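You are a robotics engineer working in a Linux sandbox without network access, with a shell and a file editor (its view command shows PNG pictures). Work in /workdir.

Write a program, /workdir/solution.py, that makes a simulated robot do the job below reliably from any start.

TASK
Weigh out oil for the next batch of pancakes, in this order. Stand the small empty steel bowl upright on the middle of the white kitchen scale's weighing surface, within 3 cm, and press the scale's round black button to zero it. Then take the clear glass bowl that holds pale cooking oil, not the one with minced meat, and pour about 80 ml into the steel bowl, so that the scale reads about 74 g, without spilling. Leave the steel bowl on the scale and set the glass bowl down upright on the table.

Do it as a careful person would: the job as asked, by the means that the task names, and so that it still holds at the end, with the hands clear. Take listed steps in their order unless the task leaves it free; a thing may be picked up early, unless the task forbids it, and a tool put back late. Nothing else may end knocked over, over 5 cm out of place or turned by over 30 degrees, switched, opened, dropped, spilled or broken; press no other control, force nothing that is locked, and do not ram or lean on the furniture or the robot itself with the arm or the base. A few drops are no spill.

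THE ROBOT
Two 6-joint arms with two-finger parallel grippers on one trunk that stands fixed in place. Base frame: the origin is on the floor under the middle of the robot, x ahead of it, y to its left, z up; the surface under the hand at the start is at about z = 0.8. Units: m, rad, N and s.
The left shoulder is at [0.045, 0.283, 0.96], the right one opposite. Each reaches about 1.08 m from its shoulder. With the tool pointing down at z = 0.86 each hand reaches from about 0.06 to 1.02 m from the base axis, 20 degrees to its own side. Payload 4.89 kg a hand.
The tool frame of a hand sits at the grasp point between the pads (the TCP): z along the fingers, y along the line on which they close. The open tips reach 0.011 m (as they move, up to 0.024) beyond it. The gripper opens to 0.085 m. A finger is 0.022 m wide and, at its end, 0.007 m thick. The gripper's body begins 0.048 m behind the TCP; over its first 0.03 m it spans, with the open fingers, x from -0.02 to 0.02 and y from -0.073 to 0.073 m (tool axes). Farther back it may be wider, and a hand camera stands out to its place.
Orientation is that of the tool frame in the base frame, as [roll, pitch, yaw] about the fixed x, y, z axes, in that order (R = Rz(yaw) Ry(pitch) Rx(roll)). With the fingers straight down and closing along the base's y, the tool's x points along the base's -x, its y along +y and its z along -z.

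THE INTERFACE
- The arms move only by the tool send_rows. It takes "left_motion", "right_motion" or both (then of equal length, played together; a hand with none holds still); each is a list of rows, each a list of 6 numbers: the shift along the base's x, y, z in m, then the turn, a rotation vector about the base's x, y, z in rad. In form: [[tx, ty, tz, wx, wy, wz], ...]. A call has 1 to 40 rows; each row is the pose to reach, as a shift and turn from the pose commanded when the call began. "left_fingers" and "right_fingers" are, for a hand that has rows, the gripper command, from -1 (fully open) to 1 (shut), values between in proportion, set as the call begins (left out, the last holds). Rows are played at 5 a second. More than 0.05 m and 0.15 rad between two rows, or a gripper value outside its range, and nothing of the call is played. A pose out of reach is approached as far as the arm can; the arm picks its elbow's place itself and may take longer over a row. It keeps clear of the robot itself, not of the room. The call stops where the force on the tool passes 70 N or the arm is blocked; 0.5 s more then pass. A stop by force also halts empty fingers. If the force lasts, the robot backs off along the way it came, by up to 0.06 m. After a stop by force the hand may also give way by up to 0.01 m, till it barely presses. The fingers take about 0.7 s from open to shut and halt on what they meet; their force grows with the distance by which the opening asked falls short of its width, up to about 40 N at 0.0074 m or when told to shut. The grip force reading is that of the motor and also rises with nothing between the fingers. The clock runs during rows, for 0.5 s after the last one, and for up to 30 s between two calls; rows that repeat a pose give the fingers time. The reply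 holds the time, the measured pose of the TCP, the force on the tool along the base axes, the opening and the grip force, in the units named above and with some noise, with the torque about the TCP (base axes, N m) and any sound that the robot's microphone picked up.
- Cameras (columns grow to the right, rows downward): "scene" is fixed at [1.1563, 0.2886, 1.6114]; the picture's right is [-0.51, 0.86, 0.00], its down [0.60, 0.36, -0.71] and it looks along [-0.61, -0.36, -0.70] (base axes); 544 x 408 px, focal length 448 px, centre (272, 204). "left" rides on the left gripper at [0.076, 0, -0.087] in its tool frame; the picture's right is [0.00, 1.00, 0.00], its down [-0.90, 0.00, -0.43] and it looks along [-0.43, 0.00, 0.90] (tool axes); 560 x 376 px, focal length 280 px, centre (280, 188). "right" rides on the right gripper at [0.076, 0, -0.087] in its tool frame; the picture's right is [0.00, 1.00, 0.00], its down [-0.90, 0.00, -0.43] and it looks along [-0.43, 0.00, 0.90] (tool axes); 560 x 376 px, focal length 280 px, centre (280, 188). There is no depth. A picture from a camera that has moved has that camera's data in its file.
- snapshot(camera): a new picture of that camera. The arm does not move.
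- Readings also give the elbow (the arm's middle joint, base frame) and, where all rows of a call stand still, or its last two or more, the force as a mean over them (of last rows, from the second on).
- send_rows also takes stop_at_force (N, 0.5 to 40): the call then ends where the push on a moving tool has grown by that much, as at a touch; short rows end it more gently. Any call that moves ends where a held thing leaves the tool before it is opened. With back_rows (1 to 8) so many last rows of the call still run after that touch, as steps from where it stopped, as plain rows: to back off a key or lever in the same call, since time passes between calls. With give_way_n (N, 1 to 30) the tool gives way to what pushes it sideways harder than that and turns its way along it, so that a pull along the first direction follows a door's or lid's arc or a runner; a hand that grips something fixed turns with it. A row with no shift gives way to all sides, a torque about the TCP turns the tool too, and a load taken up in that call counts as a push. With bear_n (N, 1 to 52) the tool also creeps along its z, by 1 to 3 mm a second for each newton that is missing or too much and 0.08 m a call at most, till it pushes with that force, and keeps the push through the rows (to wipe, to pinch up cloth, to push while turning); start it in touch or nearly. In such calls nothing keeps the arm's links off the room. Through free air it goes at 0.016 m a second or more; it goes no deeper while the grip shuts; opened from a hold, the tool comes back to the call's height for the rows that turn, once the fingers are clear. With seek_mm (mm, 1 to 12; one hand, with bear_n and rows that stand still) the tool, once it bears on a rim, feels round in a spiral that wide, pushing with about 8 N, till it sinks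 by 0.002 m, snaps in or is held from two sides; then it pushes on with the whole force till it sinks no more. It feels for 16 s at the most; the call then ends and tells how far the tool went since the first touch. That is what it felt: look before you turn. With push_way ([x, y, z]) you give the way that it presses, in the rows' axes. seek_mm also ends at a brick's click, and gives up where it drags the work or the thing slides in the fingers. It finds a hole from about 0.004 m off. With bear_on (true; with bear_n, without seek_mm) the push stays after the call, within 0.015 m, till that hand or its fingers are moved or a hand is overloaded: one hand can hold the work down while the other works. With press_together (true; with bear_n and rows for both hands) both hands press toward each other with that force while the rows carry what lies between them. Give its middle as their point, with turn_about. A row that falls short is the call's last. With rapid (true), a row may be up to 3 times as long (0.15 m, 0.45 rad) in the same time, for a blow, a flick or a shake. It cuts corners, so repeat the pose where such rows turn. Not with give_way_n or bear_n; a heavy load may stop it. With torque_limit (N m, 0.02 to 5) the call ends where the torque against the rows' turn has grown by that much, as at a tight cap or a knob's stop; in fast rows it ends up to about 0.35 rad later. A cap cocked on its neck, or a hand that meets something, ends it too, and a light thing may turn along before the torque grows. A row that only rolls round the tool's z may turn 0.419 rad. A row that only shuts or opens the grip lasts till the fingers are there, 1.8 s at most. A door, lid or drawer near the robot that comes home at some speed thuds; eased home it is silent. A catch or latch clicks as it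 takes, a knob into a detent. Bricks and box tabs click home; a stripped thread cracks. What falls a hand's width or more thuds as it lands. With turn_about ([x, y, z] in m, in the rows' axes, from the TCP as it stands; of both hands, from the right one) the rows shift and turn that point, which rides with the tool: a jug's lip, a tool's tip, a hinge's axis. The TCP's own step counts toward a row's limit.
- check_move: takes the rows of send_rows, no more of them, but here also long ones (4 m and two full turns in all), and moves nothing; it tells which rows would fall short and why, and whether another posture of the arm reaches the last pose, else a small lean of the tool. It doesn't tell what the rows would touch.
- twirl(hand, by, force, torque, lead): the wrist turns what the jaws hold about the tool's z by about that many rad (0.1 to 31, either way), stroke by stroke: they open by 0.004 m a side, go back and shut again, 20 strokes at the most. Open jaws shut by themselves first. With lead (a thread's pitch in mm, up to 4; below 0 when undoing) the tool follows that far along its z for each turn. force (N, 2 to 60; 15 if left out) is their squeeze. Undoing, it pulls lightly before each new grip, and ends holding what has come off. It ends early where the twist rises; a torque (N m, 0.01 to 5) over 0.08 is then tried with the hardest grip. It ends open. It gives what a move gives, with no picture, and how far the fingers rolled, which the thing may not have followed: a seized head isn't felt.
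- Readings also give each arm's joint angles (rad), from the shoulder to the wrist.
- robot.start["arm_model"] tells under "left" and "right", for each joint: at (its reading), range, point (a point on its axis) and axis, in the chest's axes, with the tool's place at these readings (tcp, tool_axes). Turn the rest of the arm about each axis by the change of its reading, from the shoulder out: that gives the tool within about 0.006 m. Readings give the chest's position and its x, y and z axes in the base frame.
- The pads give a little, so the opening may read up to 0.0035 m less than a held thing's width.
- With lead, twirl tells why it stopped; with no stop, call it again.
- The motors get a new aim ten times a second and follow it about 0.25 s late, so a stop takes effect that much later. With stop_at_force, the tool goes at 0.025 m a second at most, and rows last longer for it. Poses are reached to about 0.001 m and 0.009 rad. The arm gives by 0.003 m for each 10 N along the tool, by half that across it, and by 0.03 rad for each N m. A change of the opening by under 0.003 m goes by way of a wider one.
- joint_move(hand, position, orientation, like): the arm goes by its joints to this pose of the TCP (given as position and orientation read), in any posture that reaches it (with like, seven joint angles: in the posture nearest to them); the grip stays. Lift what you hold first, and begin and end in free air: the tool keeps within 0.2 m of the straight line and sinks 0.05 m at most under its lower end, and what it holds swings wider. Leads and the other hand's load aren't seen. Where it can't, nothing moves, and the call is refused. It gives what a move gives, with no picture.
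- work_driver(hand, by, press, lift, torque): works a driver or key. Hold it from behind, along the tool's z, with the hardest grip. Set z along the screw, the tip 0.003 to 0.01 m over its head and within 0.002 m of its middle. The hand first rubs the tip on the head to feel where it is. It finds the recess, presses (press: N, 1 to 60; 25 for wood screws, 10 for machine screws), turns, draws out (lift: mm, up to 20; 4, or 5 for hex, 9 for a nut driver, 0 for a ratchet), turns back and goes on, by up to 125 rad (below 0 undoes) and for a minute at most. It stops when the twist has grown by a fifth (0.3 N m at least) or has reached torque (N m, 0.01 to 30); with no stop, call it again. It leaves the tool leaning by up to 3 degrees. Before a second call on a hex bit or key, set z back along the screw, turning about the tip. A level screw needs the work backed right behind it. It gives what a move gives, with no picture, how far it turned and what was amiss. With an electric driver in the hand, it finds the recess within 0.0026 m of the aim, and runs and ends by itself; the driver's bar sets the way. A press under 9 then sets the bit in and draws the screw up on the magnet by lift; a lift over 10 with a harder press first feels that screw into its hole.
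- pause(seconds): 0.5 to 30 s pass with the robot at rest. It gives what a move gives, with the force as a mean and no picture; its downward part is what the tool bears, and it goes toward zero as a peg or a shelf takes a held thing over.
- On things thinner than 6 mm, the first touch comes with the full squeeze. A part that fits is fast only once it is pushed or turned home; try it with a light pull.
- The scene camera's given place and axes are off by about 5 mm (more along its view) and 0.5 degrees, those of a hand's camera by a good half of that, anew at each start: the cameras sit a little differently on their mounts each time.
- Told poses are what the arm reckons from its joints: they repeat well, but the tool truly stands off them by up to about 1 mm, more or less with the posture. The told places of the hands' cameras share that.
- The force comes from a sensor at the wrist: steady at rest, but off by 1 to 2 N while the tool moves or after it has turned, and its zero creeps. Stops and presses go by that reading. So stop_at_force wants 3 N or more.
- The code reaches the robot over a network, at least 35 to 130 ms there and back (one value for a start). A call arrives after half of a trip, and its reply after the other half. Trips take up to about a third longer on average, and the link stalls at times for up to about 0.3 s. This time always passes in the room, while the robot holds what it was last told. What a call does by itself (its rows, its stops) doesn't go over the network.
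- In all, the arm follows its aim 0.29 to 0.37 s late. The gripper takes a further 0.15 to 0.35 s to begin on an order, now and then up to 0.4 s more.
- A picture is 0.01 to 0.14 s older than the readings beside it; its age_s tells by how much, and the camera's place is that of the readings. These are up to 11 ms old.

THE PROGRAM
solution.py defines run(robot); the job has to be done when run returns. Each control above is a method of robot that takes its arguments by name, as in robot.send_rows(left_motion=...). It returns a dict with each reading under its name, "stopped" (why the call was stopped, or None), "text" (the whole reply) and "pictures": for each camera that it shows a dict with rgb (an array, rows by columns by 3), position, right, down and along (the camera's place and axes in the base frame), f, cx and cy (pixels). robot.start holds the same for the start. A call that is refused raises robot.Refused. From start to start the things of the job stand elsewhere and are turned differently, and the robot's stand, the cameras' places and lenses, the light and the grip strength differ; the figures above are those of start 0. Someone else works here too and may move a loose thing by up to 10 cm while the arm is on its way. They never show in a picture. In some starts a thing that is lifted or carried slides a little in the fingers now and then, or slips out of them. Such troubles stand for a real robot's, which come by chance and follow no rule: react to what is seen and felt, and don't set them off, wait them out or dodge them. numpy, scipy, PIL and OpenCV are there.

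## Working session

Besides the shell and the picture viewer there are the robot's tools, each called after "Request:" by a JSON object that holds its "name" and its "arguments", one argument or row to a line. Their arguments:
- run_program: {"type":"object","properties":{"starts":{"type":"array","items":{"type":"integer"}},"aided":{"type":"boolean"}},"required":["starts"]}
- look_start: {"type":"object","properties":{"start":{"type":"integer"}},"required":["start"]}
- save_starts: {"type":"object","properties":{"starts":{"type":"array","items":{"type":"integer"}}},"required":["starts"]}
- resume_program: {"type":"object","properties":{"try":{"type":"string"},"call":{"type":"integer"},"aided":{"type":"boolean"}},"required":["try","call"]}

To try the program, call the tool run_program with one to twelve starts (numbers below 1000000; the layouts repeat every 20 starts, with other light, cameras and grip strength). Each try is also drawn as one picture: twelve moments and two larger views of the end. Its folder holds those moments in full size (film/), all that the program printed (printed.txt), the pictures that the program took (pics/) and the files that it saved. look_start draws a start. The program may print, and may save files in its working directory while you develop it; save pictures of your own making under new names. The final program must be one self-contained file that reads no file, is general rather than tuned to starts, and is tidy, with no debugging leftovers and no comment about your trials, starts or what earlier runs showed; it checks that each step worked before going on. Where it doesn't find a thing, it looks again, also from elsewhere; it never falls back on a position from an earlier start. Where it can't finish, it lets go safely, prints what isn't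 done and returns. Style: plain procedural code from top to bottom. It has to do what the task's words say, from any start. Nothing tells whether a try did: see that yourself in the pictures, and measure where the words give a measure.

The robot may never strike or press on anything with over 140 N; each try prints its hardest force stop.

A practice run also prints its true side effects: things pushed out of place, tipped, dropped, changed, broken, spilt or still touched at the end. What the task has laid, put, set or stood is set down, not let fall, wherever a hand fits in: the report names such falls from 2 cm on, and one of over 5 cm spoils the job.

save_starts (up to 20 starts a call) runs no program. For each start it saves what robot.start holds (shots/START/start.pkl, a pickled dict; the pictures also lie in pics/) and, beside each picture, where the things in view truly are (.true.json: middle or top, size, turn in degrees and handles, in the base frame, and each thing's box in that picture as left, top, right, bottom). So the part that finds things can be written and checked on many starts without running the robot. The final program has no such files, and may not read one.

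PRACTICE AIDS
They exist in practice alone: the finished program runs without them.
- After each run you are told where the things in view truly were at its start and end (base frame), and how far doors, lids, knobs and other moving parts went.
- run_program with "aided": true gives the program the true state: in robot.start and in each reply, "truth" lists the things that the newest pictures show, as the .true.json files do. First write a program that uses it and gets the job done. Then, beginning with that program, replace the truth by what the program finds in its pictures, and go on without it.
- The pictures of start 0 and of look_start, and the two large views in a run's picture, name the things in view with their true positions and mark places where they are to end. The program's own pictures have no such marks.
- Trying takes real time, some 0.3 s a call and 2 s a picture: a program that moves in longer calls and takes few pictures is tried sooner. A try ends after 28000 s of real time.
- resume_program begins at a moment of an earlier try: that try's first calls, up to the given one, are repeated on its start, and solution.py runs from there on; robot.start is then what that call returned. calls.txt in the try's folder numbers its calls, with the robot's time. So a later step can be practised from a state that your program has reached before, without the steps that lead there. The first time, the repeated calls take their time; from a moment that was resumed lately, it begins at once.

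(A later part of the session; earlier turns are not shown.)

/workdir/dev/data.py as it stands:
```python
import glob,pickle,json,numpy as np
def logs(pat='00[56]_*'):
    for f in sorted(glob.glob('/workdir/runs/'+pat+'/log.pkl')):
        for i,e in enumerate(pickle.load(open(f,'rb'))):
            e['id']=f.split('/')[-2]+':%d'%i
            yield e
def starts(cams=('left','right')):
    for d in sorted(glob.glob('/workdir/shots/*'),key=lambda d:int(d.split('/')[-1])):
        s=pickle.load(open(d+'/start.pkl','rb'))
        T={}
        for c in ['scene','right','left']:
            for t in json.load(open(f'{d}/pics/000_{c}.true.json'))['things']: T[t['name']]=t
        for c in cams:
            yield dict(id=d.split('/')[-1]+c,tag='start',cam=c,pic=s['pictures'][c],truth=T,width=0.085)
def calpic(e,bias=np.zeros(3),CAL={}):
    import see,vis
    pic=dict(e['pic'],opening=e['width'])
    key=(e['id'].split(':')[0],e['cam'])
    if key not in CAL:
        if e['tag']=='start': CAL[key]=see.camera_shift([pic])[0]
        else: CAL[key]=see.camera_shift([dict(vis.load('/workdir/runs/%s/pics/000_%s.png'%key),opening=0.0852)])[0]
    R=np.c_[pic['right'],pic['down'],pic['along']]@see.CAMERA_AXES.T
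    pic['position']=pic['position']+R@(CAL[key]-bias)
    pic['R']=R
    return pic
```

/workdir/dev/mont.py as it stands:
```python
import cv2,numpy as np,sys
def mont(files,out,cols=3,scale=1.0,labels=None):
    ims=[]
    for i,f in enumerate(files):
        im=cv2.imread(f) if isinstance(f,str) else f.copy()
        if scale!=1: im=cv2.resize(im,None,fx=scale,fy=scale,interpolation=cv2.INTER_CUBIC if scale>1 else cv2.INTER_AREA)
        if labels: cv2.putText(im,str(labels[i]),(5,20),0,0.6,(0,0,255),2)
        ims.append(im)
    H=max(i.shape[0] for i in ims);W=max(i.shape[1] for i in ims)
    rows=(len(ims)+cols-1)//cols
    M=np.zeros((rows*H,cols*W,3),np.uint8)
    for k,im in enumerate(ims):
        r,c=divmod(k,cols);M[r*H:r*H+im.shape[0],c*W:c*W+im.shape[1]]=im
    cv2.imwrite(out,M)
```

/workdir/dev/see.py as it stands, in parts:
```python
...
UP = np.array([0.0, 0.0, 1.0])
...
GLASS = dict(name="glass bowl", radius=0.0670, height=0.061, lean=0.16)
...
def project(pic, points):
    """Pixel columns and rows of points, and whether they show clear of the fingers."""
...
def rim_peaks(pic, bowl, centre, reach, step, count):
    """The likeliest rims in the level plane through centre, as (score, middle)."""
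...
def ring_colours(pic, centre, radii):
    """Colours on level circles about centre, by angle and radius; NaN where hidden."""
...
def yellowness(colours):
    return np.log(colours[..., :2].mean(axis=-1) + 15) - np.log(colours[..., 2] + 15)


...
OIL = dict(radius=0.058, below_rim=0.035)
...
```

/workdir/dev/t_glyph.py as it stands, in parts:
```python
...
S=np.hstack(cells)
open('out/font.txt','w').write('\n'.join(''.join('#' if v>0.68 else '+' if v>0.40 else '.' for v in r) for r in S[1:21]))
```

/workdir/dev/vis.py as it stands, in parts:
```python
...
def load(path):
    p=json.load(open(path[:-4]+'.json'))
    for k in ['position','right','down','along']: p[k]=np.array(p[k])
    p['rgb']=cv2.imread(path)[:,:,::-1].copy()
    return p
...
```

View /workdir/out/m.png

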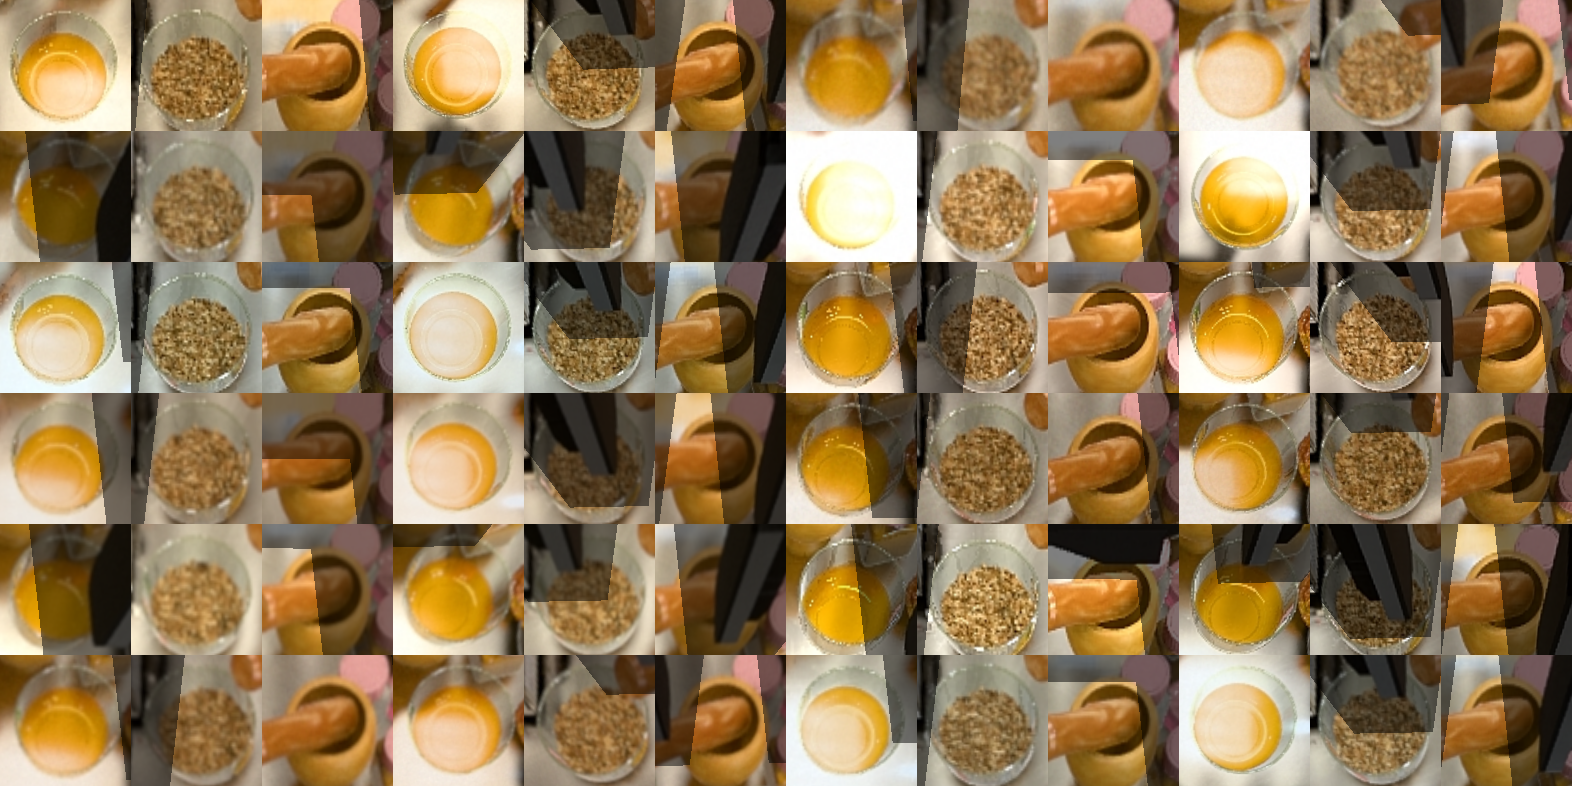

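```bash
cd /workdir; cat > dev/t_cand.py <<'E'
import sys,itertools,warnings,pickle; sys.path.insert(0,'dev')
warnings.simplefilter('ignore')
from see import *; from data import *
C=[]
for e in itertools.chain(logs(),starts(['left','right'])):
    tag=e['tag'].split()[0] if e['tag'].startswith('pour') else e['tag']
    if any(w in tag for w in('tilt','button','over','lifted','back','held','pour','done')): continue
    pic=calpic(e)
    t=np.array(e['truth']['oil bowl']['centre'])+[0,0,0.030]
    centre=np.array([0.62,0.15,0.861]); drop=OIL['below_rim']*UP
    places=[p for _,p in rim_peaks(pic,GLASS,centre,0.45,0.002,10)]+[p+drop for _,p in rim_peaks(pic,OIL,centre-drop,0.45,0.002,10)]
    rims=[]
    for place in places:
        score,rim=rim_peaks(pic,GLASS,place,0.005,0.001,1)[0]
        if score>0.3 and np.isnan(ring_colours(pic,rim,[0.067])).mean()<=0.6 and not any(np.linalg.norm(rim-r)<0.002 for _,r in rims): rims.append((score,rim))
    a=np.linspace(0,6.28,36);vis=project(pic,t+0.067*np.c_[np.cos(a),np.sin(a),0*a])[2].mean()
    C.append(dict(id=e['id'],tag=tag,pic=pic,t=t,rims=rims,vis=vis,pan=np.array(e['truth']['kitchen scale pan']['top']),steel=np.array(e['truth']['steel bowl']['centre'])))
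pickle.dump(C,open('out/cand.pkl','wb')); print(len(C),sum(len(c['rims']) for c in C))
E
time python dev/t_cand.py
cat > dev/t_feat.py <<'E'
import sys,warnings,pickle,collections; sys.path.insert(0,'dev')
warnings.simplefilter('ignore')
from see import *
np.set_printoptions(precision=3,suppress=True,linewidth=200)
C=pickle.load(open('out/cand.pkl','rb'))
def feats(pic,rim):
    level=rim-0.035*UP
    edge,level=rim_peaks(pic,OIL,level,0.004,0.001,1)[0]
    pool=ring_colours(pic,level,np.linspace(0.028,0.052,9))
    shore=yellowness(ring_colours(pic,level,[0.050,0.052,0.054,0.062,0.064,0.066]))
    step=shore[:,:3].mean(1)-shore[:,3:].mean(1)
    g=np.log(pool[...,0]+15)
    grain=np.nanmedian(abs(2*g-np.roll(g,1,0)-np.roll(g,-1,0)))
    even=np.nanpercentile(pool[...,0],10)/np.nanmedian(pool[...,0])
    return [edge,np.nanpercentile(shore[:,:3],75),np.nanpercentile(step,25),np.nanmedian(step),grain,even,np.nanmedian(pool[...,1]/(pool[...,0]+1)),np.isnan(pool).mean()]
G=collections.defaultdict(list)
for c in C:
    for score,rim in c['rims']:
        if score<0.35: continue
        d=np.linalg.norm(rim-c['t']); q=rim[:2]-c['pan'][:2]
        far=np.linalg.norm(rim-c['pic']['position'])>0.42
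        k='TRUE' if d<0.007 else 'nearmiss' if d<0.04 else 'pork' if np.linalg.norm(q-[.351,.302])<0.04 else 'mortar' if np.linalg.norm(q-[.411,.133])<0.07 else 'other'
        f=feats(c['pic'],rim)
        if f[1]>0.3 and f[-1]<0.5: G[k,far].append([score]+f)
print('score edge yel step25 step50 grain even hue hidden')
for k in sorted(G):
    v=np.array(G[k]); print(k,len(v)); print(np.nanpercentile(v,[0,5,50,95,100],axis=0))
pickle.dump(dict(G),open('out/feat.pkl','wb'))
E
python dev/t_feat.py
```

```text
233 2559
score edge yel step25 step50 grain even hue hidden
('TRUE', np.False_) 189
[[ 0.356  0.531  1.928 -0.077  0.348  0.003  0.722  0.609  0.   ]
 [ 0.462  0.599  2.179  0.125  1.107  0.004  0.763  0.638  0.   ]
 [ 0.607  0.723  2.314  0.622  1.473  0.016  0.831  0.703  0.193]
 [ 0.696  0.844  2.454  1.161  1.96   0.034  0.907  0.804  0.357]
 [ 0.736  0.87   2.539  1.663  2.181  0.041  0.942  0.82   0.386]]
('TRUE', np.True_) 229
[[ 0.357  0.385  0.378 -0.159  0.088  0.001  0.637  0.651  0.   ]
 [ 0.444  0.478  0.855  0.06   0.202  0.003  0.776  0.66   0.   ]
 [ 0.598  0.712  1.933  0.244  0.514  0.009  0.885  0.716  0.   ]
 [ 0.771  0.83   2.331  1.237  1.705  0.016  0.964  0.887  0.35 ]
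 [ 0.816  0.851  2.487  1.426  1.864  0.02   0.997  0.996  0.488]]
('mortar', np.True_) 35
[[ 0.371  0.099  1.167 -0.29  -0.043  0.008  0.418  0.594  0.   ]
 [ 0.414  0.156  1.18  -0.25  -0.02   0.009  0.474  0.6    0.   ]
 [ 0.541  0.262  1.302 -0.11   0.129  0.012  0.63   0.651  0.086]
 [ 0.646  0.556  1.569  0.111  0.332  0.018  0.791  0.747  0.385]
 [ 0.672  0.749  1.585  0.228  0.615  0.021  0.817  0.757  0.417]]
('nearmiss', np.False_) 29
[[ 0.351  0.377  0.942 -0.405  0.025  0.003  0.783  0.607  0.   ]
 [ 0.354  0.442  1.66  -0.339  0.252  0.004  0.784  0.611  0.   ]
 [ 0.408  0.602  2.324  0.416  1.229  0.016  0.838  0.702  0.227]
 [ 0.49   0.727  2.482  0.907  1.718  0.038  0.942  0.801  0.412]
 [ 0.509  0.783  2.509  1.003  1.872  0.04   0.949  0.826  0.418]]
('nearmiss', np.True_) 86
[[ 0.357  0.082  0.356 -0.025  0.015  0.003  0.644  0.652  0.   ]
 [ 0.381  0.14   1.113 -0.002  0.031  0.007  0.803  0.658  0.   ]
 [ 0.541  0.512  1.836  0.226  0.378  0.01   0.9    0.715  0.   ]
 [ 0.69   0.776  2.288  0.629  1.415  0.016  0.946  0.803  0.413]
 [ 0.741  0.812  2.386  1.259  1.635  0.017  0.991  0.925  0.448]]
('other', np.False_) 661
[[ 0.351 -0.145  0.301 -0.445 -0.307  0.006  0.214  0.605  0.   ]
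 [ 0.36   0.168  0.332 -0.298 -0.066  0.017  0.321  0.748  0.   ]
 [ 0.461  0.357  0.503 -0.06   0.039  0.029  0.451  0.903  0.   ]
 [ 0.659  0.572  1.301  0.044  0.186  0.054  0.73   0.993  0.378]
 [ 0.947  0.716  1.556  0.233  0.396  0.107  0.852  1.034  0.486]]
('other', np.True_) 500
[[ 0.35  -0.163  0.302 -0.396 -0.158  0.006  0.021  0.539  0.   ]
 [ 0.365 -0.05   0.324 -0.219 -0.029  0.012  0.306  0.639  0.   ]
 [ 0.449  0.294  0.571 -0.004  0.063  0.031  0.664  0.78   0.039]
 [ 0.595  0.587  1.369  0.099  0.245  0.063  0.78   0.935  0.425]
 [ 0.722  0.752  2.383  0.198  0.368  0.102  0.91   0.983  0.498]]
('pork', np.True_) 98
[[ 0.359  0.252  0.439 -0.687 -0.113  0.019  0.657  0.725  0.   ]
 [ 0.405  0.35   0.455 -0.247  0.009  0.021  0.707  0.73   0.   ]
 [ 0.564  0.464  0.626  0.027  0.133  0.059  0.827  0.768  0.053]
 [ 0.655  0.634  0.767  0.146  0.303  0.089  0.878  0.823  0.353]
 [ 0.708  0.649  0.917  0.301  0.432  0.104  0.893  0.859  0.488]]
real	1m25.464s
user	1m22.533s
sys	0m5.262s
```

```bash
cd /workdir; cat > dev/t_feat2.py <<'E'
import pickle,numpy as np
from scipy.optimize import minimize
np.set_printoptions(precision=3,suppress=True,linewidth=200)
G=pickle.load(open('out/feat.pkl','rb'))
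def F(v):
    v=np.nan_to_num(np.array(v)); return np.c_[v[:,0],v[:,1],np.minimum(v[:,2],2),np.clip(v[:,3],-.1,.3),v[:,5],np.minimum(v[:,6],0.85),np.ones(len(v))]
P=np.vstack([F(v) for k,v in G.items() if k[0]=='TRUE']);N=np.vstack([F(v) for k,v in G.items() if k[0] not in('TRUE','nearmiss')])
sd=np.vstack([P,N]).std(0); sd[-1]=0
w=minimize(lambda w:np.logaddexp(0,-P@w).sum()+np.logaddexp(0,N@w).sum()+0.3*((w*sd)**2).sum(),np.zeros(7)).x
print(w/w[1])
for w in (np.r_[w[:-1],0]/w[1],np.array([.5,1,.3,1,-8,1,0]),np.array([1,1,.3,1,-10,1,0])):
    print(w)
    for k in sorted(G):
        s=np.sort(F(G[k])@w); print('  ',k,s[:5] if k[0]=='TRUE' else s[-5:],np.median(s).round(2))
E
python dev/t_feat2.py
```

```text
[  0.521   1.      0.266   0.76  -12.684   0.904  -1.67 ]
[  0.521   1.      0.266   0.76  -12.684   0.904   0.   ]
   ('TRUE', np.False_) [1.782 1.806 1.857 1.888 1.922] 2.29
   ('TRUE', np.True_) [1.596 1.71  1.742 1.759 1.768] 2.26
   ('mortar', np.True_) [1.502 1.503 1.522 1.572 1.899] 1.36
   ('nearmiss', np.False_) [2.195 2.196 2.216 2.233 2.261] 2.02
   ('nearmiss', np.True_) [2.482 2.486 2.509 2.517 2.542] 2.05
   ('other', np.False_) [1.348 1.414 1.416 1.417 1.419] 0.8
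   ('other', np.True_) [1.509 1.519 1.547 1.552 1.56 ] 0.78
   ('pork', np.True_) [1.524 1.539 1.553 1.57  1.581] 0.96
[ 0.5  1.   0.3  1.  -8.   1.   0. ]
   ('TRUE', np.False_) [2.172 2.178 2.248 2.25  2.263] 2.54
   ('TRUE', np.True_) [1.67  1.844 1.863 1.886 1.909] 2.49
   ('mortar', np.True_) [1.665 1.675 1.701 1.715 2.135] 1.48
   ('nearmiss', np.False_) [2.429 2.472 2.476 2.477 2.487] 2.31
   ('nearmiss', np.True_) [2.707 2.733 2.742 2.76  2.776] 2.3
   ('other', np.False_) [1.527 1.539 1.542 1.543 1.545] 0.99
   ('other', np.True_) [1.698 1.714 1.72  1.739 1.755] 1.02
   ('pork', np.True_) [1.748 1.804 1.812 1.897 1.91 ] 1.35
[  1.    1.    0.3   1.  -10.    1.    0. ]
   ('TRUE', np.False_) [2.306 2.387 2.419 2.463 2.471] 2.82
   ('TRUE', np.True_) [1.861 2.066 2.079 2.108 2.145] 2.77
   ('mortar', np.True_) [1.923 1.935 1.948 1.971 2.287] 1.74
   ('nearmiss', np.False_) [2.651 2.661 2.662 2.679 2.687] 2.49
   ('nearmiss', np.True_) [3.036 3.036 3.051 3.053 3.054] 2.55
   ('other', np.False_) [1.678 1.689 1.696 1.697 1.701] 1.17
   ('other', np.True_) [1.875 1.887 1.893 1.9   1.933] 1.17
   ('pork', np.True_) [2.026 2.035 2.061 2.079 2.157] 1.5
```

```bash
cd /workdir; cat > dev/t_geo.py <<'E'
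import sys; sys.path.insert(0,'dev')
from data import *
def seg(p,a,b):
    t=np.clip((p-a)@(b-a)/((b-a)@(b-a)+1e-12),0,1); return np.linalg.norm(p-a-t*(b-a))
names=set()
for e in list(starts(['left']))[:20]:
    T=e['truth']; pan=np.array(T['kitchen scale pan']['top'][:2])
    s=np.array(T['steel bowl']['centre'][:2])-pan; o=np.array(T['oil bowl']['centre'][:2])-pan
    print(e['id'],pan,'steel',s.round(3),'oil',o.round(3),'oil-path %.3f'%(seg(o,s,np.zeros(2))-.131),'egg-path %.3f'%(min(seg(np.array([.15,y]),s,np.zeros(2)) for y in(.338,.39))-.07),
      'pestle %.3f'%(seg(o,np.array([.38,.166]),np.array([.322,.228]))-.09),'mortar %.3f'%(np.linalg.norm(o-[.411,.133])-.135))
    for n,t in T.items():
        if n not in names and 'centre' in t and 'foot_top_z' in t:
            names.add(n)
            if t['centre'][0]-pan[0]<0.42: print('      ',n,(np.array(t['centre'][:2])-pan).round(3),t['size'],t['foot_top_z'])
E
python dev/t_geo.py
python - <<'E'
import pickle,numpy as np
for s in (6,7,19,8):
    L=pickle.load(open(f'/workdir/runs/006_start{s}/log.pkl','rb'))
    print(s,L[0]['truth']['kitchen scale pan']['top'],[(e['tag'],e['truth']['steel bowl']['centre']) for i,e in enumerate(L) if i==0 or np.linalg.norm(np.subtract(e['truth']['steel bowl']['centre'],L[i-1]['truth']['steel bowl']['centre']))>0.02])
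E
```

```text
0left [0.558 0.   ] steel [-0.063  0.3  ] oil [0.193 0.115] oil-path 0.082 egg-path 0.146 pestle 0.081 mortar 0.084
       steel bowl [-0.063  0.3  ] [0.122, 0.119, 0.061] [0.8, 0.861]
       oil bowl [0.193 0.115] [0.14, 0.136, 0.062] [0.8, 0.862]
       egg [0.15  0.408] [0.043, 0.043, 0.057] [0.793, 0.854]
       kitchen scale [-0.018  0.   ] [0.17, 0.22, 0.018] [0.8, 0.818]
       egg tray [0.147 0.365] [0.17, 0.09, 0.022] [0.8, 0.822]
       mint leaf [ 0.247 -0.208] [0.019, 0.011, 0.002] [0.826, 0.831]
       herb leaf [ 0.251 -0.212] [0.052, 0.026, 0.003] [0.819, 0.838]
       rice bowl [ 0.157 -0.43 ] [0.114, 0.111, 0.053] [0.8, 0.853]
1left [0.558 0.   ] steel [-0.109  0.396] oil [0.183 0.185] oil-path 0.095 egg-path 0.164 pestle 0.055 mortar 0.099
       side plate [0.207 0.575] [0.2, 0.197, 0.02] [0.812, 0.832]
       speckled plate [ 0.229 -0.13 ] [0.225, 0.225, 0.027] [0.8, 0.827]
2left [0.508 0.05 ] steel [-0.072  0.273] oil [0.282 0.079] oil-path 0.162 egg-path 0.161 pestle 0.041 mortar 0.005
       perilla leaf [ 0.272 -0.155] [0.06, 0.031, 0.003] [0.817, 0.83]
       sauce bowl [ 0.269 -0.3  ] [0.115, 0.112, 0.059] [0.8, 0.859]
3left [0.508 0.05 ] steel [-0.098  0.24 ] oil [0.281 0.079] oil-path 0.161 egg-path 0.197 pestle 0.042 mortar 0.006
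4left [0.558 0.   ] steel [-0.061  0.223] oil [0.19  0.105] oil-path 0.080 egg-path 0.170 pestle 0.090 mortar 0.088
5left [0.458 0.   ] steel [-0.105  0.463] oil [0.281 0.079] oil-path 0.161 egg-path 0.151 pestle 0.042 mortar 0.006
6left [ 0.508 -0.05 ] steel [-0.009  0.363] oil [0.281 0.079] oil-path 0.152 egg-path 0.088 pestle 0.042 mortar 0.006
7left [0.558 0.   ] steel [0.089 0.178] oil [0.281 0.079] oil-path 0.085 egg-path 0.101 pestle 0.042 mortar 0.006
8left [0.458 0.05 ] steel [-0.093  0.465] oil [0.281 0.079] oil-path 0.160 egg-path 0.143 pestle 0.042 mortar 0.006
9left [0.508 0.   ] steel [-0.058  0.365] oil [0.179 0.105] oil-path 0.062 egg-path 0.131 pestle 0.099 mortar 0.099
10left [ 0.508 -0.05 ] steel [-0.086  0.259] oil [0.281 0.079] oil-path 0.161 egg-path 0.179 pestle 0.042 mortar 0.006
11left [0.508 0.   ] steel [-0.11   0.334] oil [0.281 0.079] oil-path 0.161 egg-path 0.178 pestle 0.042 mortar 0.006
12left [ 0.558 -0.05 ] steel [-0.043  0.432] oil [0.281 0.079] oil-path 0.156 egg-path 0.113 pestle 0.042 mortar 0.006
13left [0.508 0.   ] steel [-0.041  0.376] oil [0.281 0.079] oil-path 0.157 egg-path 0.116 pestle 0.042 mortar 0.006
14left [0.508 0.   ] steel [-0.073  0.432] oil [0.281 0.079] oil-path 0.159 egg-path 0.134 pestle 0.042 mortar 0.006
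15left [0.508 0.   ] steel [-0.075  0.346] oil [0.281 0.079] oil-path 0.160 egg-path 0.148 pestle 0.042 mortar 0.006
16left [0.508 0.   ] steel [-0.046  0.184] oil [0.129 0.182] oil-path 0.038 egg-path 0.179 pestle 0.108 mortar 0.151
17left [0.508 0.05 ] steel [-0.103  0.223] oil [0.21  0.135] oil-path 0.116 egg-path 0.208 pestle 0.056 mortar 0.066
18left [0.508 0.   ] steel [-0.001  0.3  ] oil [0.281 0.079] oil-path 0.150 egg-path 0.086 pestle 0.042 mortar 0.006
19left [0.508 0.   ] steel [0.016 0.275] oil [0.197 0.126] oil-path 0.058 egg-path 0.078 pestle 0.071 mortar 0.079
6 [0.508, -0.05, 0.818] [('survey', [0.499, 0.313, 0.83]), ('steel bowl over', [0.507, -0.049, 0.866]), ('button low', [0.46, -0.035, 0.848]), ('steel bowl over', [0.507, -0.05, 0.868]), ('steel bowl placed', [0.507, -0.049, 0.848])]
7 [0.558, 0.0, 0.818] [('survey', [0.647, 0.178, 0.83]), ('steel bowl over', [0.557, 0.0, 0.866]), ('button', [0.502, 0.0, 0.848]), ('steel bowl over', [0.557, 0.0, 0.866])]
19 [0.508, 0.0, 0.818] [('survey', [0.524, 0.275, 0.83]), ('steel bowl over', [0.508, 0.0, 0.867]), ('button', [0.483, 0.017, 0.848]), ('steel bowl over', [0.507, 0.0, 0.867])]
8 [0.458, 0.05, 0.818] [('survey', [0.365, 0.515, 0.83]), ('steel bowl low', [0.413, 0.448, 0.83]), ('steel bowl over', [0.457, 0.051, 0.867])]
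```

```bash
cd /workdir; mkdir -p src; python - <<'E'
font=open('out/font.txt').read()
src='''"""Weigh out oil: steel bowl onto the scale, zero the scale, pour 74 g, set the glass bowl down.

The left hand carries both bowls, pinching their rims. The right hand presses the button and
its camera reads the display. Lengths are in metres and places are in the base frame.
"""
import warnings

import cv2
import numpy as np
from scipy.spatial.transform import Rotation

TARGET_GRAMS = 74

AHEAD, LEFT, UP = np.eye(3)
FINGERS_DOWN = np.diag([-1.0, 1.0, -1.0])
CAMERA_AT = np.array([0.076, 0.0, -0.087])
CAMERA_AXES = Rotation.from_euler("zy", [np.pi / 2, -0.446]).as_matrix()
FINGER_OUTLINE = np.array([[0.008, 0.0075, 0.0], [0.008, 0.0075, 0.011], [0.008, 0.0, 0.011],
                           [-0.0115, 0.0, 0.011], [-0.0115, 0.0, -0.02]])

TABLE_Z = 0.8
PAN_Z = TABLE_Z + 0.018
PANEL_TO_PAN = 0.104
DISPLAY_HALF = (0.0115, 0.0295)
BUTTON_ASIDE, BUTTON_RADIUS, BUTTON_HEIGHT = -0.055, 0.0088, 0.003

# lean: the slope of the wall. bearings: the sides from which to pinch the rim, the best first.
STEEL = dict(name="steel bowl", radius=0.059, height=0.060, lean=0.22, depth=0.001, bearings=(90, 130, 60))
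GLASS = dict(name="oil bowl", radius=0.067, height=0.061, lean=0.16, depth=-0.001, bearings=(135, 165, 105))
# The radius of the oil's surface and its depth under the rim, from full to poured from.
POOLS = ((0.058, 0.035), (0.054, 0.043))

# The display's characters, a millimetre to a cell.
FONT = """
%s
"""
GLYPHS = np.hsplit(np.array([[".+#".index(c) / 2 for c in line] for line in FONT.split()], np.float32), 11)


# Seeing

def turn(axis, angle):
    return Rotation.from_rotvec(np.asarray(axis, float) * angle).as_matrix()


def gap(a, b):
    """The level distance between two places."""
    return float(np.hypot(*(a - b)[:2]))


def camera_shift(pic, opening):
    """How far a hand camera sits off its told place (tool axes), from the outline of the open fingertips."""
    image = cv2.GaussianBlur(np.log(pic["rgb"].mean(axis=2) + 20).astype(np.float32), (0, 0), 0.8)
    corners = FINGER_OUTLINE + [0, opening / 2, 0]
    line = np.concatenate([np.linspace(a, b, 12)[1:-1] for a, b in zip(corners, corners[1:])])
    way = np.repeat(np.diff(corners, axis=0), 10, axis=0)
    line, way = np.r_[line, line * [1, -1, 1]], np.r_[way, way * [-1, 1, -1]]

    def pixels(points):
        rel = (points - CAMERA_AT) @ CAMERA_AXES
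        return rel[..., :2] / rel[..., 2:] * pic["f"] + [pic["cx"] - 0.5, pic["cy"] - 0.5]

    tangent = pixels(line + 0.01 * way) - pixels(line)
    outward = tangent[:, ::-1] * [-1, 1] / np.linalg.norm(tangent, axis=1, keepdims=True)
    shift = np.zeros(3)
    for step, count, width in ((0.001, 14, 2.5), (0.00025, 6, 1.5)):
        span = slice(-count, count + 1)
        tries = shift + step * np.mgrid[span, span, span].reshape(3, -1).T
        edge = pixels(line - tries[:, None])
        outside, inside = [cv2.remap(image, (edge + side * outward).astype(np.float32), None, cv2.INTER_LINEAR)
                           for side in (width, -width)]
        score = np.tanh(outside - inside).mean(axis=1)
        shift = tries[score.argmax()]
    return shift if score.max() > 0.25 else np.zeros(3)


def project(pic, points):
    """The pixel columns and rows of points, and whether they show clear of the fingers."""
    rel = points - pic["position"]
    depth = np.maximum(rel @ pic["along"], 1e-3)
    u = pic["cx"] + pic["f"] * (rel @ pic["right"]) / depth
    v = pic["cy"] + pic["f"] * (rel @ pic["down"]) / depth
    rows, cols = pic["rgb"].shape[:2]
    aside = np.abs(u - pic["cx"]) - 1100 * pic["opening"]
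    below = v - 196 - 200 * pic["opening"]
    outer_edge = 38 + 0.75 * below + 1.3 * np.maximum(below - 55, 0)
    finger = (below > 0) & (aside > -15 - 0.2 * below) & (aside < outer_edge)
    seen = (u > 3) & (u < cols - 3) & (v > 3) & (v < rows - 26) & ~finger
    return (u - 0.5).astype(np.float32), (v - 0.5).astype(np.float32), seen


def plane_grid(half, step):
    """The forward and leftward offsets of the pixels of a view from above, forward being up."""
    ahead, left = [(n - np.arange(2 * n + 1)) * step for n in np.round(np.array(half) / step).astype(int)]
    return np.meshgrid(ahead, left, indexing="ij")


def flat_view(pic, centre, yaw, half, step):
    """The level plane through centre as seen from straight above, and where it shows."""
    ahead, left = plane_grid(half, step)
    axes = turn(UP, yaw)
    u, v, seen = project(pic, centre + ahead[..., None] * axes[:, 0] + left[..., None] * axes[:, 1])
    rgb = pic["rgb"].astype(np.float32)
    shrink = step * pic["f"] / (pic["position"][2] - centre[2])
    if shrink > 1.2:
        rgb = cv2.GaussianBlur(rgb, (0, 0), 0.4 * shrink)
    return cv2.remap(rgb, u, v, cv2.INTER_LINEAR, borderMode=cv2.BORDER_REPLICATE), seen


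def correlate(image, pattern, method=cv2.TM_CCORR):
    return cv2.matchTemplate(image.astype(np.float32), pattern.astype(np.float32), method)


def take_peak(score, step):
    """The top of a score map and its offset from the map's middle. The peak is then blanked out."""
    row, col = np.unravel_index(score.argmax(), score.shape)
    top = float(score[row, col])
    cv2.circle(score, (int(col), int(row)), int(0.008 / step), -1, -1)
    return top, step * np.array([(score.shape[0] - 1) / 2 - row, (score.shape[1] - 1) / 2 - col, 0])


def panel_pattern(step):
    """The brightness and the greenness of the scale's strip with the display and the button."""
    ahead, left = plane_grid((0.019, 0.072), step)
    display, text, button = [np.clip(0.5 + inside / (1.5 * step), 0, 1) for inside in (
        np.minimum(DISPLAY_HALF[0] - abs(ahead), DISPLAY_HALF[1] - abs(left)),
        np.minimum(0.007 - abs(ahead), 0.017 - abs(left)),
        BUTTON_RADIUS - np.hypot(ahead, left - BUTTON_ASIDE))]
    return 1 - 0.3 * display - 0.15 * text - 0.7 * button, display


def match_panel(pic, centre, yaws, reach, step):
    """The best score, place and yaw for the scale's panel within reach of centre."""
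    bright, display = panel_pattern(step)
    matches = []
    for yaw in yaws:
        view, seen = flat_view(pic, centre, yaw, (reach + 0.019, reach + 0.072), step)
        grey = view.mean(axis=2)
        green = (2 * view[..., 1] - view[..., 0] - view[..., 2]) / (grey + 20)
        score = 0.6 * correlate(grey, bright, cv2.TM_CCOEFF_NORMED)
        score += 0.4 * correlate(green, display, cv2.TM_CCOEFF_NORMED)
        score[correlate(seen, np.ones_like(bright)) < 0.93 * bright.size] = -1
        top, offset = take_peak(score, step)
        matches.append((top, centre + turn(UP, yaw) @ offset, yaw))
    return max(matches, key=lambda match: match[0])


def middle_of_view(pic):
    """The place on the table that the picture is centred on, and how far around it the picture is of use."""
    height = pic["position"][2] - PAN_Z
    return pic["position"] - pic["along"] * height / pic["along"][2], 0.9 * height


def find_scale(pic, last=None):
    """The scale's panel, pan, button and yaw, or None. It is looked for first where it was last seen."""
    score = 0
    if last:
        score, panel, yaw = match_panel(pic, last["panel"], [last["yaw"]], 0.02, 0.002)
    if score < 0.7:
        centre, reach = middle_of_view(pic)
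        score, panel, yaw = match_panel(pic, centre, np.radians(range(-180, 180, 10)), reach, 0.003)
    for step, degrees in ((0.0015, np.linspace(-6, 6, 7)), (0.0005, np.linspace(-1.6, 1.6, 9))):
        score, panel, yaw = match_panel(pic, panel, yaw + np.radians(degrees), 4 * step, step)
    if score < 0.72:
        return None
    ahead, left, _ = turn(UP, yaw).T
    return dict(panel=panel, yaw=yaw, pan=panel + PANEL_TO_PAN * ahead,
                button=panel + BUTTON_ASIDE * left + BUTTON_HEIGHT * UP)


def on_scale(scale, place):
    ahead, left, _ = turn(UP, -scale["yaw"]) @ (place - scale["pan"])
    return -0.128 < ahead < 0.092 and abs(left) < 0.085


def text_pattern(grams):
    """The ink of a reading as the display draws it, half a millimetre to a pixel."""
    ink = np.hstack([GLYPHS[int(digit)] for digit in str(grams)] + [np.zeros((20, 7), np.float32), GLYPHS[10]])
    tall = 2 * min(1, 52 / ink.shape[1])
    wide = 0.973 * tall
    placing = np.array([[wide, 0, 53.5 - wide * (ink.shape[1] - 1) / 2], [0, tall, 19.5 - 9.5 * tall]])
    return cv2.GaussianBlur(cv2.warpAffine(ink, placing, (108, 40)), (0, 0), 0.9)


def read_display(pic, scale):
    """The grams that the display shows, or None where no one number fits clearly best."""
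    view, _ = flat_view(pic, scale["panel"], scale["yaw"], DISPLAY_HALF, 0.0005)
    grey = cv2.GaussianBlur(view.mean(axis=2), (0, 0), 0.6)
    ink = 1 - grey / (cv2.blur(cv2.dilate(grey, np.ones((13, 13))), (13, 13)) + 1)
    fits = np.array([correlate(ink, text_pattern(grams), cv2.TM_CCOEFF_NORMED).max() for grams in range(200)])
    second, best = np.sort(fits)[-2:]
    return int(fits.argmax()) if best > 0.85 and best - second > 0.01 else None


def find_circles(pic, radius, centre, reach, step, count):
    """The level circles within reach of centre that edges run along best, as (score, middle)."""
    margin = radius + 0.012
    view, seen = flat_view(pic, centre, 0, (reach + margin, reach + margin), step)
    pixel = np.linalg.norm(pic["position"] - centre) / pic["f"]
    view = cv2.GaussianBlur(np.log(view + 25), (0, 0), max(0.6, 0.5 * pixel / step))
    gx, gy = cv2.Sobel(view, cv2.CV_32F, 1, 0) / 8, cv2.Sobel(view, cv2.CV_32F, 0, 1) / 8
    xx, yy, xy = [cv2.GaussianBlur(product.mean(axis=2), (0, 0), max(0.5, 0.0007 / step))
                  for product in (gx * gx, gy * gy, gx * gy)]
    weight = seen / (xx + yy + (0.025 * step / max(pixel, 0.001)) ** 2)
    ahead, left = plane_grid((margin, margin), step)
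    angle = 2 * np.arctan2(ahead, left)
    ring = np.exp(-0.5 * ((np.hypot(ahead, left) - radius) / max(0.0012, 0.6 * step)) ** 2)
    ring /= ring.sum()
    score = correlate((xx - yy) * weight, ring * np.cos(angle)) + correlate(2 * xy * weight, ring * np.sin(angle))
    score /= np.maximum(correlate(seen, ring), 0.6)
    return [(top, centre + offset) for top, offset in (take_peak(score, step) for _ in range(count))]


def ring_colours(pic, centre, inner, outer):
    """Colours on the level ring between two radii about centre, by angle and radius; NaN where hidden."""
    angles = np.linspace(0, 2 * np.pi, 72, endpoint=False)[:, None, None]
    radii = np.linspace(inner, outer, 7)[:, None]
    u, v, seen = project(pic, centre + radii * (np.cos(angles) * AHEAD + np.sin(angles) * LEFT))
    colours = cv2.remap(cv2.GaussianBlur(pic["rgb"].astype(np.float32), (0, 0), 0.7), u, v, cv2.INTER_LINEAR)
    colours[~seen] = np.nan
    return colours


def yellowness(colours):
    return np.log(colours[..., :2].mean(axis=-1) + 15) - np.log(colours[..., 2] + 15)


def steel_likeness(pic, rim, sharpness):
    """Above zero for a sharp rim with a dark, grey wall inside it."""
    wall = ring_colours(pic, rim, STEEL["radius"] - 0.013, STEEL["radius"] - 0.004)
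    around = ring_colours(pic, rim, STEEL["radius"] + 0.006, STEEL["radius"] + 0.02)
    shade = np.nanpercentile(wall.mean(axis=-1), 40) / (np.nanpercentile(around.mean(axis=-1), 60) + 1)
    return sharpness - 0.6 * shade - max(0, np.nanmedian(yellowness(wall)) - 0.7) - 0.5


def oil_likeness(pic, rim, sharpness):
    """Above zero for a rim over a round, yellow pool that is even, not grainy like meat, and ringed by glass."""
    scores = [-1]
    for radius, depth in POOLS:
        roundness, level = find_circles(pic, radius, rim - depth * UP, 0.004, 0.001, 1)[0]
        red = ring_colours(pic, level, radius - 0.03, radius - 0.006)[..., 0] + 15
        if np.isnan(red).mean() > 0.5:
            continue
        shore = yellowness(ring_colours(pic, level, radius - 0.008, radius - 0.004))
        glass = yellowness(ring_colours(pic, level, radius + 0.004, radius + 0.008))
        yellow = min(np.nanpercentile(shore, 75), 2)
        ringed = np.clip(np.nanpercentile((shore - glass).mean(axis=1), 25), -0.1, 0.3)
        grain = np.nanmedian(abs(np.diff(np.log(red), 2, axis=0)))
        even = min(np.nanpercentile(red, 10) / np.nanmedian(red), 0.85)
        if yellow > 0.3:
            scores.append(0.5 * sharpness + roundness + 0.27 * yellow + 0.75 * ringed + 0.9 * even - 13 * grain - 1.68)
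    return np.nanmax(scores)


def find_bowl(pic, bowl, near, reach, scale):
    """The middle of the rim of this upright bowl within reach of near, or None."""
    likeness = steel_likeness if bowl is STEEL else oil_likeness
    best, found = 0, None
    for floor in (TABLE_Z, PAN_Z) if bowl is STEEL else (TABLE_Z,):
        centre = np.r_[near[:2], floor + bowl["height"]]
        places = [place for _, place in find_circles(pic, bowl["radius"], centre, reach, 0.002, 10)]
        if bowl is GLASS:
            radius, depth = POOLS[0]
            places += [place + depth * UP for _, place in find_circles(pic, radius, centre - depth * UP, reach, 0.002, 10)]
        for place in places:
            sharpness, rim = find_circles(pic, bowl["radius"], place, 0.005, 0.001, 1)[0]
            hidden = np.isnan(ring_colours(pic, rim, bowl["radius"], bowl["radius"])).mean()
            if sharpness < 0.35 or hidden > 0.6 or on_scale(scale, rim) != (floor == PAN_Z):
                continue
            with warnings.catch_warnings():
                warnings.simplefilter("ignore", RuntimeWarning)
                score = likeness(pic, rim, sharpness)
            if score > best:
                best, found = score, rim
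    return found
''' % font
open('src/a_see.py','w').write(src)
E
cat > dev/t_all.py <<'E'
import sys,time,collections,itertools,warnings; sys.path.insert(0,'dev'); sys.path.insert(0,'src')
from data import *
import a_see as A, see
assert np.allclose(A.CAMERA_AXES,see.CAMERA_AXES)
name=sys.argv[1]; bowl=A.STEEL if name=='steel' else A.GLASS
fn=name+'_likeness'; orig=getattr(A,fn); rec=[]
def wrap(pic,rim,s):
    v=orig(pic,rim,s); rec.append((v,rim)); return v
setattr(A,fn,wrap)
G=collections.defaultdict(list);B=[];M=[];N=[];T=[]
np.set_printoptions(precision=2,suppress=True,linewidth=200)
for e in itertools.chain(logs(),starts(['left','right'])):
    tag=e['tag'].split()[0] if e['tag'].startswith('pour') else e['tag']
    if any(w in tag for w in('tilt','button','lifted','back','held')): continue
    pic=calpic(e)
    t=np.array(e['truth'][name+' bowl']['centre'])+[0,0,0.030]
    if t[2]>0.885: continue
    a=np.linspace(0,6.28,36);vis=A.project(pic,t+bowl['radius']*np.c_[np.cos(a),np.sin(a),0*a])[2].mean()
    rec.clear(); t0=time.time(); pan=np.array(e['truth']['kitchen scale pan']['top'])
    p=A.find_bowl(pic,bowl,np.array([0.62,0.15]),0.45,dict(pan=pan,yaw=0)); T.append(time.time()-t0)
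    bad=[(v,r) for v,r in rec if np.linalg.norm(r-t)>0.05 and v==v]
    if bad: v,r=max(bad,key=lambda b:b[0]); N.append((round(v,2),e['id'],tag,round(vis,2),r-pan))
    if p is not None and np.linalg.norm(p-t)<0.012: G[tag].append([*(p-t)[:2]*1000,vis,np.nanmax([v for v,_ in rec])])
    elif p is not None: B.append((round(np.nanmax([v for v,_ in rec]),2),e['id'],tag,round(vis,2),p-pan,(p-t)*1000))
    elif vis>0.6: M.append((e['id'],tag,round(vis,2)))
for k,v in G.items():
    v=np.array(v); print(k.ljust(18),len(v),'min',np.nanmin(v,0),'max',np.nanmax(v,0))
print('false',len(B),'time',np.mean(T))
for b in sorted(B,key=lambda b:-b[0])[:12]: print(*b)
print('best others')
for b in sorted(N,key=lambda b:-b[0])[:6]: print(*b)
print('missed',M)
E
(python dev/t_all.py steel > out/steel.txt 2>&1 &) ; python dev/t_all.py oil; cat out/steel.txt
```

```text
survey             9 min [-4.   -3.    0.56  0.59] max [4.   4.   1.   0.97]
watch0             12 min [-9.   -6.    0.36  0.06] max [7.   7.   1.   0.57]
survey2            13 min [-1.   -4.    0.58  0.14] max [7.   2.   1.   1.01]
tared              12 min [-10.    -3.     0.36   0.07] max [6.   5.   1.   0.57]
oil bowl high      12 min [-1.   -2.    0.97  0.54] max [3.   1.   1.   0.94]
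oil bowl low       12 min [-3.   -3.    0.75  0.52] max [2.   1.   0.78 0.86]
oil bowl around    12 min [-4.   -2.    0.33  0.26] max [3.   4.   0.67 0.57]
oil bowl done      11 min [-1.   -3.    0.94  0.81] max [2.   1.   1.   0.98]
steel bowl over    13 min [-4.    0.    0.67  0.27] max [7.   6.   1.   0.58]
done               10 min [-9.   -6.    0.67  0.08] max [6.   6.   1.   0.62]
steel bowl placed  1 min [2.   3.   0.47 0.76] max [2.   3.   0.47 0.76]
steel bowl high    2 min [-0.   -2.    0.39  0.28] max [ 0.   -1.    0.5   0.54]
oil bowl over      1 min [3.   0.   1.   0.41] max [3.   0.   1.   0.41]
start              34 min [-6.   -5.    0.36  0.1 ] max [6.   5.   1.   0.96]
false 1 time 0.5854739577928071
0.23 005_start2:11 survey2 1.0 [0.46 0.13 0.04] [179.  54.   0.]
best others
0.23 005_start2:11 survey2 1.0 [0.46 0.13 0.04]
-0.06 34right start 0.22 [0.14 0.3  0.04]
-0.1 006_start5:9 survey2 1.0 [0.42 0.13 0.04]
-0.12 006_start8:0 survey 1.0 [0.32 0.29 0.04]
-0.13 006_start6:0 survey 0.31 [0.35 0.3  0.04]
-0.14 13left start 0.0 [0.29 0.16 0.04]
missed [('006_start16:0', 'survey', np.float64(1.0)), ('006_start16:7', 'steel bowl over', np.float64(0.67))]
survey             12 min [-4.   -7.    1.    0.18] max [3.  3.  1.  0.3]
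watch0             11 min [-4.   -9.    0.78  0.12] max [3.   1.   1.   0.23]
steel bowl high    18 min [-1.   -2.    1.    0.29] max [2.   1.   1.   0.36]
steel bowl low     18 min [-1.   -1.    0.44  0.04] max [1.   1.   0.78 0.35]
steel bowl around  15 min [-1.   -0.    0.56  0.2 ] max [1.   3.   0.67 0.33]
steel bowl placed  15 min [-2.   -2.    1.    0.31] max [2.   1.   1.   0.37]
survey2            11 min [-4.   -1.    0.5   0.04] max [4.   3.   0.83 0.31]
tared              12 min [-2.   -2.    1.    0.22] max [1.   0.   1.   0.27]
oil bowl over      13 min [-3.   -2.    1.    0.16] max [1.   0.   1.   0.27]
pour               55 min [-2.   -2.    1.    0.23] max [1.   1.   1.   0.35]
done               11 min [-2.   -2.    1.    0.29] max [1.   0.   1.   0.33]
fail               1 min [-1.    0.    1.    0.16] max [-1.    0.    1.    0.16]
start              37 min [-3.   -4.    0.44  0.12] max [3.   2.   1.   0.34]
false 1 time 0.3774681733753867
0.08 006_start5:1 watch0 1.0 [-0.1   0.45  0.04] [  3. -13.   0.]
best others
-0.02 006_start16:0 survey 1.0 [-0.21  0.16  0.04]
-0.03 006_start6:0 survey 1.0 [-0.22  0.21  0.04]
-0.04 006_start19:0 survey 1.0 [-0.24  0.13  0.04]
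-0.04 006_start4:0 survey 1.0 [-0.28  0.13  0.04]
-0.04 006_start9:0 survey 1.0 [0.17 0.11 0.04]
-0.04 0right start 0.0 [0.17 0.08 0.04]
missed [('005_start1:20', 'oil bowl over', np.float64(1.0)), ('005_start2:20', 'oil bowl over', np.float64(1.0)), ('006_start12:18', 'oil bowl over', np.float64(1.0)), ('006_start16:18', 'oil bowl over', np.float64(1.0)), ('006_start19:27', 'oil bowl over', np.float64(1.0)), ('006_start3:18', 'oil bowl over', np.float64(1.0)), ('006_start4:18', 'oil bowl over', np.float64(1.0)), ('006_start5:18', 'oil bowl over', np.float64(1.0)), ('006_start6:25', 'oil bowl over', np.float64(1.0)), ('006_start8:20', 'oil bowl over', np.float64(1.0)), ('006_start9:18', 'oil bowl over', np.float64(1.0))]
```

```bash
cd /workdir; cat > dev/t_x.py <<'E'
import sys; sys.path.insert(0,'dev'); sys.path.insert(0,'src')
from data import *; import a_see as A, cv2
from mont import mont
ims=[]
for e in logs():
    if e['id'] in('005_start2:11','006_start16:0'):
        pic=calpic(e); im=pic['rgb'][:,:,::-1].copy()
        pan=np.array(e['truth']['kitchen scale pan']['top'])
        p=A.find_bowl(pic,A.GLASS,np.array([0.62,0.15]),0.45,dict(pan=pan,yaw=0))
        t=np.array(e['truth']['oil bowl']['centre'])+[0,0,0.030]
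        s,r=A.find_circles(pic,.067,t,0.005,0.001,1)[0]; print(s,A.oil_likeness(pic,r,s),A.find_circles(pic,.058,t-[0,0,.035],0.005,0.001,1))
        if p is not None:
            a=np.linspace(0,6.28,36);u,v,_=A.project(pic,p+.067*np.c_[np.cos(a),np.sin(a),0*a])
            for x,y in zip(u,v): cv2.circle(im,(int(x),int(y)),0,(255,0,0))
        ims.append(im)
mont(ims,'out/m.png',2,1.4)
E
python dev/t_x.py
```

```text
0.4665634036064148 0.1172630786895752 [(0.6563994884490967, array([0.785, 0.126, 0.826]))]
0.3924405574798584 -0.0027800798416137695 [(0.5872073173522949, array([0.641, 0.18 , 0.826]))]
```

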